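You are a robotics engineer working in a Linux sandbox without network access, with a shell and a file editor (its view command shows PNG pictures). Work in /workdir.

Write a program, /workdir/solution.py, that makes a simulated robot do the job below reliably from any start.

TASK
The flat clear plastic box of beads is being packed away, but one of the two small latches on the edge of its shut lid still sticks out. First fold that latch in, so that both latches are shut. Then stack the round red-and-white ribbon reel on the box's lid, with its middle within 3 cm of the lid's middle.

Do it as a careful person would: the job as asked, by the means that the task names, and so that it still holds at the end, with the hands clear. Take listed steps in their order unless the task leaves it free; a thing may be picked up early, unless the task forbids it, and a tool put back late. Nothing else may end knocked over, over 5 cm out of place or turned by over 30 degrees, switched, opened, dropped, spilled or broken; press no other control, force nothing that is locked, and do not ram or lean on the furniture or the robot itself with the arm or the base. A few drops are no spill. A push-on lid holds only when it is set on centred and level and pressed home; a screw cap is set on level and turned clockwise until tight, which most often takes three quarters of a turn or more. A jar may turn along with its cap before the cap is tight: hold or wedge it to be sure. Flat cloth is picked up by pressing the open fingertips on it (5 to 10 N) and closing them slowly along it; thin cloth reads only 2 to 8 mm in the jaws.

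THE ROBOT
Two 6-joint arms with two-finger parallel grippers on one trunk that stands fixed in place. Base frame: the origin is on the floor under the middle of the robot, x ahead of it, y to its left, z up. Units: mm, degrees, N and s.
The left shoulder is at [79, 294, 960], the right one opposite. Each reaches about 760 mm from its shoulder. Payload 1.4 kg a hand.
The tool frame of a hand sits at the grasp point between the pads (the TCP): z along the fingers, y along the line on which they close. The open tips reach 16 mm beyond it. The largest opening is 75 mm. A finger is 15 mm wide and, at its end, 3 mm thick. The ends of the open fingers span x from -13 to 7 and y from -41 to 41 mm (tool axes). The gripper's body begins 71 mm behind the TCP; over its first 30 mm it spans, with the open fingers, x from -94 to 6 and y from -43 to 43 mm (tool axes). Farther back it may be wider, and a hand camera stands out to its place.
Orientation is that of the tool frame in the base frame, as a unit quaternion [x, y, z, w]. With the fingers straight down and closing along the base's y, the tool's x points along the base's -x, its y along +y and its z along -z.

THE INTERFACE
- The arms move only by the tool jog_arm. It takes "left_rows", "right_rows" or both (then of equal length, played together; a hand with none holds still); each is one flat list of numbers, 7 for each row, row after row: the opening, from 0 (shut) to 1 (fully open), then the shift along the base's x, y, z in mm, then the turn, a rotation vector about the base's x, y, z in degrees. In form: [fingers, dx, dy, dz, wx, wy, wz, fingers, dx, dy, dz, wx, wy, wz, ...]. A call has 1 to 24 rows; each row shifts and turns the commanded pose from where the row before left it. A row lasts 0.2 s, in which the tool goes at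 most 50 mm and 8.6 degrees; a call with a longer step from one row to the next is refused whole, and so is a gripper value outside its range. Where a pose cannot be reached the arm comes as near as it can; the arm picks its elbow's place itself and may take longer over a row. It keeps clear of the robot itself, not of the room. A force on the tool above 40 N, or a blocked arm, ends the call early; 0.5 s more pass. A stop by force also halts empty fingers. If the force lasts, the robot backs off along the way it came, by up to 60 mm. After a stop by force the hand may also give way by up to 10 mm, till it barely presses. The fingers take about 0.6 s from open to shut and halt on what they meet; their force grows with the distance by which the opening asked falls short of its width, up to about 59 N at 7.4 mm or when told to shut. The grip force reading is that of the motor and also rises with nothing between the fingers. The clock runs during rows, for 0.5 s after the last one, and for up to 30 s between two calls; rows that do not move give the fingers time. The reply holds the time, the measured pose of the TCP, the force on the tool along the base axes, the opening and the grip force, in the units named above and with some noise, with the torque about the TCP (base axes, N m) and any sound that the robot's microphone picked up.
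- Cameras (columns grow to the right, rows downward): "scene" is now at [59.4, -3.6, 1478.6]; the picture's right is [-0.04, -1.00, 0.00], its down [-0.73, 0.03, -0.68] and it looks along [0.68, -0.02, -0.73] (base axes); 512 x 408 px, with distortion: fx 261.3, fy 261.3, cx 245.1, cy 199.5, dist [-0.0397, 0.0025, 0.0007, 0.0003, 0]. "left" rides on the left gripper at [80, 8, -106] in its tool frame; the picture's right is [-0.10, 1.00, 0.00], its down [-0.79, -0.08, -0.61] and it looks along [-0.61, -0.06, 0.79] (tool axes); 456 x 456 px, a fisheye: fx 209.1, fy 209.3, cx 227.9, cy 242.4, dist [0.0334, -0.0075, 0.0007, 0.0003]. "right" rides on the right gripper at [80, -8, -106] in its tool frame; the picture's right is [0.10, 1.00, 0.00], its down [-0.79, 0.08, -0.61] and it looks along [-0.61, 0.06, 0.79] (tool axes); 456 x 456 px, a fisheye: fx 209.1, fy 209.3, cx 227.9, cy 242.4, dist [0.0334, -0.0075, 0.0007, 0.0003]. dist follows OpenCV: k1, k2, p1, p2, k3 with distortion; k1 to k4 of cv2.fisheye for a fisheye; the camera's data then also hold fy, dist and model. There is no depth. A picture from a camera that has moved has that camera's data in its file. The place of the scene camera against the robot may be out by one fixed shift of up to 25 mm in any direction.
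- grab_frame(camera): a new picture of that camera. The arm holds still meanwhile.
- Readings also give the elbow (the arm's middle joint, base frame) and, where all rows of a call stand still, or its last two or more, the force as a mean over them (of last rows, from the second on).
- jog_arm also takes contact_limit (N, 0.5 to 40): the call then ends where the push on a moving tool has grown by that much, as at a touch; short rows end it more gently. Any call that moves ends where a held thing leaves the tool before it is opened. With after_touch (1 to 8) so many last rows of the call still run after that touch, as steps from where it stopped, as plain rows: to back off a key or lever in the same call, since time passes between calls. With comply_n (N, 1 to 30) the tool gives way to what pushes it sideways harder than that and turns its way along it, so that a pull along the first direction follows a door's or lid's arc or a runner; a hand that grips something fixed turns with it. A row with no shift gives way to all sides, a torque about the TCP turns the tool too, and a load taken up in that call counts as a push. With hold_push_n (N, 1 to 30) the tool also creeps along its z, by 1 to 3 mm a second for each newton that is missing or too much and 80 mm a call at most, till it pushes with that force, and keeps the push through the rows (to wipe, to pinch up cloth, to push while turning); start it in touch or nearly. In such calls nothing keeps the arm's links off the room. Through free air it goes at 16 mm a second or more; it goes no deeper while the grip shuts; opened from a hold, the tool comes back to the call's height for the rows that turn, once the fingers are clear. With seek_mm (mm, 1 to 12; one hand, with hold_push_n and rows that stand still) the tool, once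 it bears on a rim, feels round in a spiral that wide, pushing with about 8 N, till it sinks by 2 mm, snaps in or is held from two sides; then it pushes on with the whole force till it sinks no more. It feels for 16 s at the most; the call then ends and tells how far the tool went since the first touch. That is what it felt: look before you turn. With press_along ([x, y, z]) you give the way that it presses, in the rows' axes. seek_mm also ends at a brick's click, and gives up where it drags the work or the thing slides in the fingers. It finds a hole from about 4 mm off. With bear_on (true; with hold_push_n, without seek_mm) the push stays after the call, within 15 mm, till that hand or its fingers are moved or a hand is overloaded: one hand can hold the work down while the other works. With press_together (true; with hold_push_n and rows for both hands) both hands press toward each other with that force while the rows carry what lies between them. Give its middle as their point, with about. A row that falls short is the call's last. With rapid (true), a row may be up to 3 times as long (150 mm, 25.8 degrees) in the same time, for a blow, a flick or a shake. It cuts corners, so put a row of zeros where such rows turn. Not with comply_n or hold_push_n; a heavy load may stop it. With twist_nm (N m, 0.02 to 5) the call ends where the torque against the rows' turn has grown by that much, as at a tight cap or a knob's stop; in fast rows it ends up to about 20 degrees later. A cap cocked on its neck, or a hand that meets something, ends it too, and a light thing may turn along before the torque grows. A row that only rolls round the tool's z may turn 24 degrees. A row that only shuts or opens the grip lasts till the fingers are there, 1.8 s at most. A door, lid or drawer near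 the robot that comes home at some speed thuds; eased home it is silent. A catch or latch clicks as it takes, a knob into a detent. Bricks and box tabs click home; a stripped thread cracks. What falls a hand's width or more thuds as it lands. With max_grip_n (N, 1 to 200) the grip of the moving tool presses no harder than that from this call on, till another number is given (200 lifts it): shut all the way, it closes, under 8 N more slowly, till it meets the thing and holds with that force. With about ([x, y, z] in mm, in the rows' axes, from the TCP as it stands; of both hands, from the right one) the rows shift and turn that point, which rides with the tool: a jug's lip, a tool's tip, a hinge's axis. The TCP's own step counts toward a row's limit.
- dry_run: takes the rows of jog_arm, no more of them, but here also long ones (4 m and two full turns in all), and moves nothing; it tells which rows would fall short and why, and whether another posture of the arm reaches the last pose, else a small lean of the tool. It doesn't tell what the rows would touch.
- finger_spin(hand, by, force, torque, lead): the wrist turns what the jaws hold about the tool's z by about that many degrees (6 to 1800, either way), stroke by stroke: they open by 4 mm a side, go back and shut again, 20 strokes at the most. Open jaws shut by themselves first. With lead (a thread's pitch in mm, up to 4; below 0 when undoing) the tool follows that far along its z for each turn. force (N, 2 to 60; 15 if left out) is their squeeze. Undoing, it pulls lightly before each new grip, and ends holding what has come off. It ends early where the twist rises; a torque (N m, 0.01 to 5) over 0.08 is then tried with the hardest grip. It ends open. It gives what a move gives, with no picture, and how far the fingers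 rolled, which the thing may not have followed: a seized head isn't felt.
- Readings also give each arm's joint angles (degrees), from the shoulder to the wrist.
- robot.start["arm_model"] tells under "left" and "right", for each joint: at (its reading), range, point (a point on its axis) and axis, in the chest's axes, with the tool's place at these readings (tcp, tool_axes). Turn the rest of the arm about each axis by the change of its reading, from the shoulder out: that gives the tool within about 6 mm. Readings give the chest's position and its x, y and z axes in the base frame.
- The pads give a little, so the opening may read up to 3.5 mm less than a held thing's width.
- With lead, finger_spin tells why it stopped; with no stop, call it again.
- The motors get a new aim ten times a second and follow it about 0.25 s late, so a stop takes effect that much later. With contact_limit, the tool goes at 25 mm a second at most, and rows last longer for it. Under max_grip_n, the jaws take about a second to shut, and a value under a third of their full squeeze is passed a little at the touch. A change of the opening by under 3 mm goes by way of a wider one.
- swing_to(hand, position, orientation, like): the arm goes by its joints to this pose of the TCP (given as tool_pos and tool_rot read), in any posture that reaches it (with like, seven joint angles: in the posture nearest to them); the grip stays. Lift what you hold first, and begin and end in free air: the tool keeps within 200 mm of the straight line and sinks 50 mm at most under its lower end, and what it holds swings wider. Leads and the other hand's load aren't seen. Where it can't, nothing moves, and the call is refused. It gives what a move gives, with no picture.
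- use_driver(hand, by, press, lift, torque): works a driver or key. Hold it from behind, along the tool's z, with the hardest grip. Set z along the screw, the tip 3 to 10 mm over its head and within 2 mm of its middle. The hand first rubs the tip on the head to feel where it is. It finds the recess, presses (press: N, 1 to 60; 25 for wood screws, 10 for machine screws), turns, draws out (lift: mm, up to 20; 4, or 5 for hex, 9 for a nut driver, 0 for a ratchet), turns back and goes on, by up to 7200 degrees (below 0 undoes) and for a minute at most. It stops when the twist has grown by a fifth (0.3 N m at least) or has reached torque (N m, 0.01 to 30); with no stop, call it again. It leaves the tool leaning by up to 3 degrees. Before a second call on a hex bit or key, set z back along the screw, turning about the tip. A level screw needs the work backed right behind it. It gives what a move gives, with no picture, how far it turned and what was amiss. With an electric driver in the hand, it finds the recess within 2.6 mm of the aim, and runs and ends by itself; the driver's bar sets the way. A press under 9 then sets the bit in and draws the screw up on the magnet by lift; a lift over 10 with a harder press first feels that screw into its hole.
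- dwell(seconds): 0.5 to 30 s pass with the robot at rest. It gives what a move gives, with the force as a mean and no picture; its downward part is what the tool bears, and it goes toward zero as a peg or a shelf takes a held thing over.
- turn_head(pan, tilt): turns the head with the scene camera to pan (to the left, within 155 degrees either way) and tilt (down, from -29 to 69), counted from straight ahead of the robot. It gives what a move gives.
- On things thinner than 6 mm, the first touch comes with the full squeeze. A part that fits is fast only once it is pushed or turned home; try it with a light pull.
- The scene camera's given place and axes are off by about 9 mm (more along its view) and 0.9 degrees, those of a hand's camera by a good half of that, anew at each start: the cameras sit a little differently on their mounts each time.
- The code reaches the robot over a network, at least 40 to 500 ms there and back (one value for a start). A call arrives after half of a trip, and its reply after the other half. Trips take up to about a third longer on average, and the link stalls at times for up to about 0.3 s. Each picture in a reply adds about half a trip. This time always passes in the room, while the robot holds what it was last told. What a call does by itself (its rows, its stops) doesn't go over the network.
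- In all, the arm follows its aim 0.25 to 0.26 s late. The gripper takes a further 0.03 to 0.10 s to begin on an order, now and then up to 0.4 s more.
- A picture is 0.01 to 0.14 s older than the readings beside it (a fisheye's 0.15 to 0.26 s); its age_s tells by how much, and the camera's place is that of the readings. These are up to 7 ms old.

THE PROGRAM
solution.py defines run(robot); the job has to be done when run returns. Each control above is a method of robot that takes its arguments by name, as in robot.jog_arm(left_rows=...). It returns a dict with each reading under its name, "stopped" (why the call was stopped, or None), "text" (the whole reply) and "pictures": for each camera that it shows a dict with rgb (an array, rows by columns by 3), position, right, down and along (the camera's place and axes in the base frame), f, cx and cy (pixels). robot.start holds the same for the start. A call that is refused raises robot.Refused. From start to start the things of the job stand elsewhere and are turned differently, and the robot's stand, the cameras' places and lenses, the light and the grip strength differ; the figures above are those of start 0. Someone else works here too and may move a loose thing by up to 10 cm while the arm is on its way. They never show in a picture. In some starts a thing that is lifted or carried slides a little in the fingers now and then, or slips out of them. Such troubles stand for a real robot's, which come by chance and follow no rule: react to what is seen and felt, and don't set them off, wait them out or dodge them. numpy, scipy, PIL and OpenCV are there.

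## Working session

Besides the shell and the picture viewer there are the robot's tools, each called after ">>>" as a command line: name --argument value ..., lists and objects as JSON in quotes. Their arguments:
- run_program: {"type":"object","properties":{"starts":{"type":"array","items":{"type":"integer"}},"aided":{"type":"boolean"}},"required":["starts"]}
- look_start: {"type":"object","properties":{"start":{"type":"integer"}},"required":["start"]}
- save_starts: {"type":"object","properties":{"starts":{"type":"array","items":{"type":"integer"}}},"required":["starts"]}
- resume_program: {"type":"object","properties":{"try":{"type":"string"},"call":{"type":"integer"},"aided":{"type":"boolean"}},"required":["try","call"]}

Start 0 reads:
time: 0.0
left_tool_pos: [341.0, 199.7, 964.2]
left_tool_rot: [0.0, 1.0, 0.002, 0.0]
left_ft_force: [-0.8, 1.2, -1.0]
left_torque: [-0.01, 0.02, 0.0]
left_opening: 75.1
left_grasp_force: 0.0
left_joint angles: [17.2, 14.9, 0.0, 91.2, 73.9, 90.2, 17.2]
left_elbow: [144.6, 275.7, 1213.7]
right_tool_pos: [369.3, -139.4, 927.8]
right_tool_rot: [0.0, 1.0, 0.004, 0.001]
right_ft_force: [0.6, -0.7, -0.1]
right_torque: [0.04, 0.01, 0.0]
right_opening: 75.1
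right_grasp_force: 0.0
right_joint angles: [24.3, 26.1, 0.0, 84.2, 69.4, 89.6, 24.3]
right_elbow: [184.0, -243.7, 1196.8]
chest position: [-0.2, 0.2, 959.9]
chest axes: [[1.0, -0.0002, 0.0], [0.0002, 1.0, 0.0], [0.0, 0.0, 1.0]]
head pan, tilt: [-2.0, 47.0]
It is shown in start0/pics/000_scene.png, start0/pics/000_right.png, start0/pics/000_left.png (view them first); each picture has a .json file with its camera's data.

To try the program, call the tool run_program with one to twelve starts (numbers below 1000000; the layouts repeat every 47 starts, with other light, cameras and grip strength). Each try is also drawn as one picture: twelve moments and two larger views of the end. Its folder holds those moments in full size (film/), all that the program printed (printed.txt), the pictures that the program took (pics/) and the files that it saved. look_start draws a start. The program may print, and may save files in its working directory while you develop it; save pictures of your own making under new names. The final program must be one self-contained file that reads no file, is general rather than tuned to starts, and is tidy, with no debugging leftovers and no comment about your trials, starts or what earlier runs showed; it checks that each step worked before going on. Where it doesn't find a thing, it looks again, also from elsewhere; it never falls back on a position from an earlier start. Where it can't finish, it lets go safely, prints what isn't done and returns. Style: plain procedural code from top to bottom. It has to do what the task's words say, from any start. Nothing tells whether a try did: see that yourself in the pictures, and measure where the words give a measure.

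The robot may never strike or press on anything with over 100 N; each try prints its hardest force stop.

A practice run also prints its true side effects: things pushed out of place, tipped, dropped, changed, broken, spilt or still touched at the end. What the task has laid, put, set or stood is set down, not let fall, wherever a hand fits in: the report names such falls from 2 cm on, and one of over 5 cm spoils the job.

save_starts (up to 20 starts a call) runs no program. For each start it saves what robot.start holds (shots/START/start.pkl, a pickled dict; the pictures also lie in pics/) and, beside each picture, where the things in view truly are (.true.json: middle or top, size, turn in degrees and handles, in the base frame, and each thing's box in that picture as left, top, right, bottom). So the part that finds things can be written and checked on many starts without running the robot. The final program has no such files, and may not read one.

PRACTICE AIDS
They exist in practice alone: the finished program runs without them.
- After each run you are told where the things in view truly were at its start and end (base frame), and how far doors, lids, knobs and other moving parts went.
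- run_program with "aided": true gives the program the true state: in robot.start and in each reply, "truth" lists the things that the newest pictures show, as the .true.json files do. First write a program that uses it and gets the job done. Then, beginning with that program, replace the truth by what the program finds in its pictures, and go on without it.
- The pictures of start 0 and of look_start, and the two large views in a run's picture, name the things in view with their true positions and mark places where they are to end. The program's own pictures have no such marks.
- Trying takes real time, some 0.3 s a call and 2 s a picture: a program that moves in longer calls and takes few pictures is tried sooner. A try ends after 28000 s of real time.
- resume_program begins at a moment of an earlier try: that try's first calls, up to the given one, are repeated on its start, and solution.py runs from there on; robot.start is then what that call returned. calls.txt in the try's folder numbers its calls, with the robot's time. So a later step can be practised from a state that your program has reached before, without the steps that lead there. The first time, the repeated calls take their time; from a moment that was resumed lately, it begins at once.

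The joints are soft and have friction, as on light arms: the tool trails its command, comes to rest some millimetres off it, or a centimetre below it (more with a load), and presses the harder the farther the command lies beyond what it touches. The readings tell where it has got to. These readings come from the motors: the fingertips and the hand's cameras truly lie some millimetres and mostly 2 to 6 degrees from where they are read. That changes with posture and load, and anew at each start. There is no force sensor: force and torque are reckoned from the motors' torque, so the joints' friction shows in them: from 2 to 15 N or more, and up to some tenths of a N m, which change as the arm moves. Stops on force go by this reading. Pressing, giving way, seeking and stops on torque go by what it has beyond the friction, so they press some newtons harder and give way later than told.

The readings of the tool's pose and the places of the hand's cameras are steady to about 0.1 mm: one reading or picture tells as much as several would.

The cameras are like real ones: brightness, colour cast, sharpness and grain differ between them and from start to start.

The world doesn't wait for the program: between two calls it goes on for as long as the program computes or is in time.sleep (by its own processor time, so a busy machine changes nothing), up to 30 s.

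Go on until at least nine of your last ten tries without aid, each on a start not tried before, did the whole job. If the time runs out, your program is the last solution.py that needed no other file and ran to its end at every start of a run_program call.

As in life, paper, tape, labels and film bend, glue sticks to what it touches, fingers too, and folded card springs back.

View /workdir/start0/pics/000_scene.png

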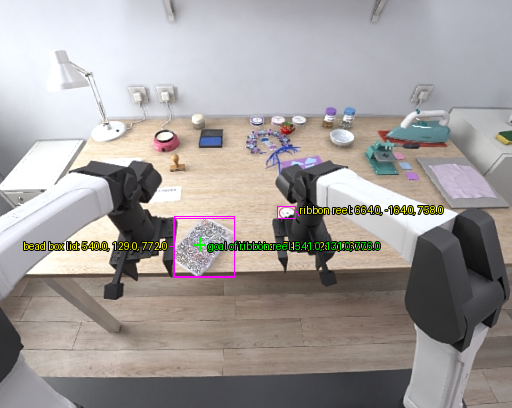

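View /workdir/start0/pics/000_right.png

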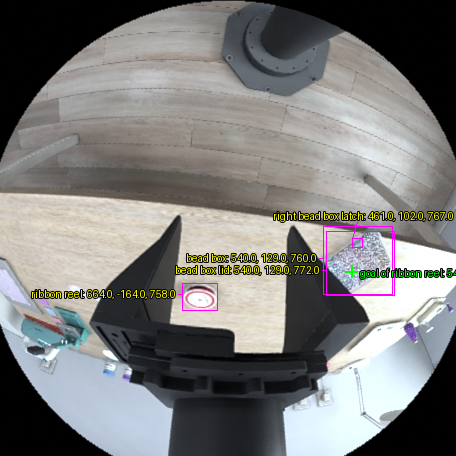

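View /workdir/start0/pics/000_left.png

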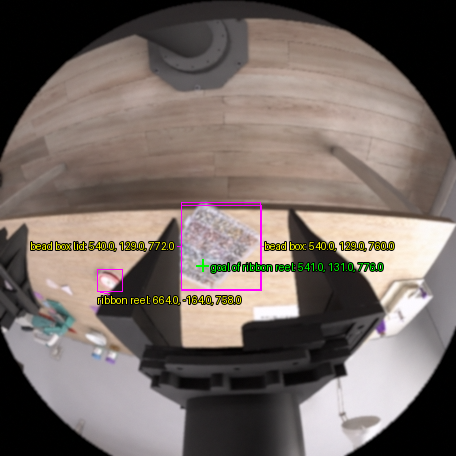

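```bash
cd /workdir; ls -laR . | head -50; for f in start0/pics/*.json; do echo $f; cat $f; echo; done; nproc; python3 -c "import cv2, numpy, scipy; print(cv2.__version__, numpy.__version__, scipy.__version__)"; pip list 2>/dev/null
```

```text
.:
total 16
drwxr-xr-x  4 agent agent 4096 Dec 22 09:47 .
drwxr-xr-x 22 root  root  4096 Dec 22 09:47 ..
drwxr-xr-x  2 agent agent 4096 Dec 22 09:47 pics
drwxr-xr-x  3 agent agent 4096 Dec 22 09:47 start0

./pics:
total 8
drwxr-xr-x 2 agent agent 4096 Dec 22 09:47 .
drwxr-xr-x 4 agent agent 4096 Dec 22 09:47 ..

./start0:
total 12
drwxr-xr-x 3 agent agent 4096 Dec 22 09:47 .
drwxr-xr-x 4 agent agent 4096 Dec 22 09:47 ..
drwxr-xr-x 2 agent agent 4096 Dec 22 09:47 pics

./start0/pics:
total 804
drwxr-xr-x 2 agent agent   4096 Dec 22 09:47 .
drwxr-xr-x 3 agent agent   4096 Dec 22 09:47 ..
-rw-r--r-- 1 agent agent    272 Jan  1  1970 000_left.json
-rw-r--r-- 1 agent agent 243563 Jan  1  1970 000_left.png
-rw-r--r-- 1 agent agent    273 Jan  1  1970 000_right.json
-rw-r--r-- 1 agent agent 275661 Jan  1  1970 000_right.png
-rw-r--r-- 1 agent agent    271 Jan  1  1970 000_scene.json
-rw-r--r-- 1 agent agent 276986 Jan  1  1970 000_scene.png
start0/pics/000_left.json
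{"position": [261.7, 206.7, 1070.3], "right": [0.0989, 0.9951, 0.0034], "down": [0.7865, -0.0802, 0.6122], "along": [0.6095, -0.0579, -0.7907], "f": 209.1, "cx": 227.9, "cy": 242.4, "fy": 209.3, "dist": [0.0334, -0.0075, 0.0007, 0.0003], "model": "fisheye", "age_s": 0.19}
start0/pics/000_right.json
{"position": [289.7, -148.2, 1034.1], "right": [-0.0972, 0.9952, 0.0072], "down": [0.7861, 0.0724, 0.6139], "along": [0.6106, 0.0653, -0.7893], "f": 209.1, "cx": 227.9, "cy": 242.4, "fy": 209.3, "dist": [0.0334, -0.0075, 0.0007, 0.0003], "model": "fisheye", "age_s": 0.182}
start0/pics/000_scene.json
{"position": [59.4, -3.6, 1478.6], "right": [-0.0351, -0.9994, 0.0], "down": [-0.7309, 0.0257, -0.682], "along": [0.6816, -0.0239, -0.7314], "f": 261.3, "cx": 245.1, "cy": 199.5, "fy": 261.3, "dist": [-0.0397, 0.0025, 0.0007, 0.0003, 0], "model": "radial", "age_s": 0.03}
2
4.12.0 2.3.5 1.16.1
```

>>> save_starts --starts '[0,1,2,3,4,5,6,7,8,9,10,11,12,13,14,15,16,17,18,19]'

```text
shots/0: start.pkl, pics/000_scene.true.json, pics/000_right.true.json, pics/000_left.true.json
shots/1: start.pkl, pics/000_scene.true.json, pics/000_right.true.json, pics/000_left.true.json
shots/2: start.pkl, pics/000_scene.true.json, pics/000_right.true.json, pics/000_left.true.json
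shots/3: start.pkl, pics/000_scene.true.json, pics/000_right.true.json, pics/000_left.true.json
shots/4: start.pkl, pics/000_scene.true.json, pics/000_right.true.json, pics/000_left.true.json
shots/5: start.pkl, pics/000_scene.true.json, pics/000_right.true.json, pics/000_left.true.json
shots/6: start.pkl, pics/000_scene.true.json, pics/000_right.true.json, pics/000_left.true.json
shots/7: start.pkl, pics/000_scene.true.json, pics/000_right.true.json, pics/000_left.true.json
shots/8: start.pkl, pics/000_scene.true.json, pics/000_right.true.json, pics/000_left.true.json
shots/9: start.pkl, pics/000_scene.true.json, pics/000_right.true.json, pics/000_left.true.json
shots/10: start.pkl, pics/000_scene.true.json, pics/000_right.true.json, pics/000_left.true.json
shots/11: start.pkl, pics/000_scene.true.json, pics/000_right.true.json, pics/000_left.true.json
shots/12: start.pkl, pics/000_scene.true.json, pics/000_right.true.json, pics/000_left.true.json
shots/13: start.pkl, pics/000_scene.true.json, pics/000_right.true.json, pics/000_left.true.json
shots/14: start.pkl, pics/000_scene.true.json, pics/000_right.true.json, pics/000_left.true.json
shots/15: start.pkl, pics/000_scene.true.json, pics/000_right.true.json, pics/000_left.true.json
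shots/16: start.pkl, pics/000_scene.true.json, pics/000_right.true.json, pics/000_left.true.json
shots/17: start.pkl, pics/000_scene.true.json, pics/000_right.true.json, pics/000_left.true.json
shots/18: start.pkl, pics/000_scene.true.json, pics/000_right.true.json, pics/000_left.true.json
shots/19: start.pkl, pics/000_scene.true.json, pics/000_right.true.json, pics/000_left.true.json
```

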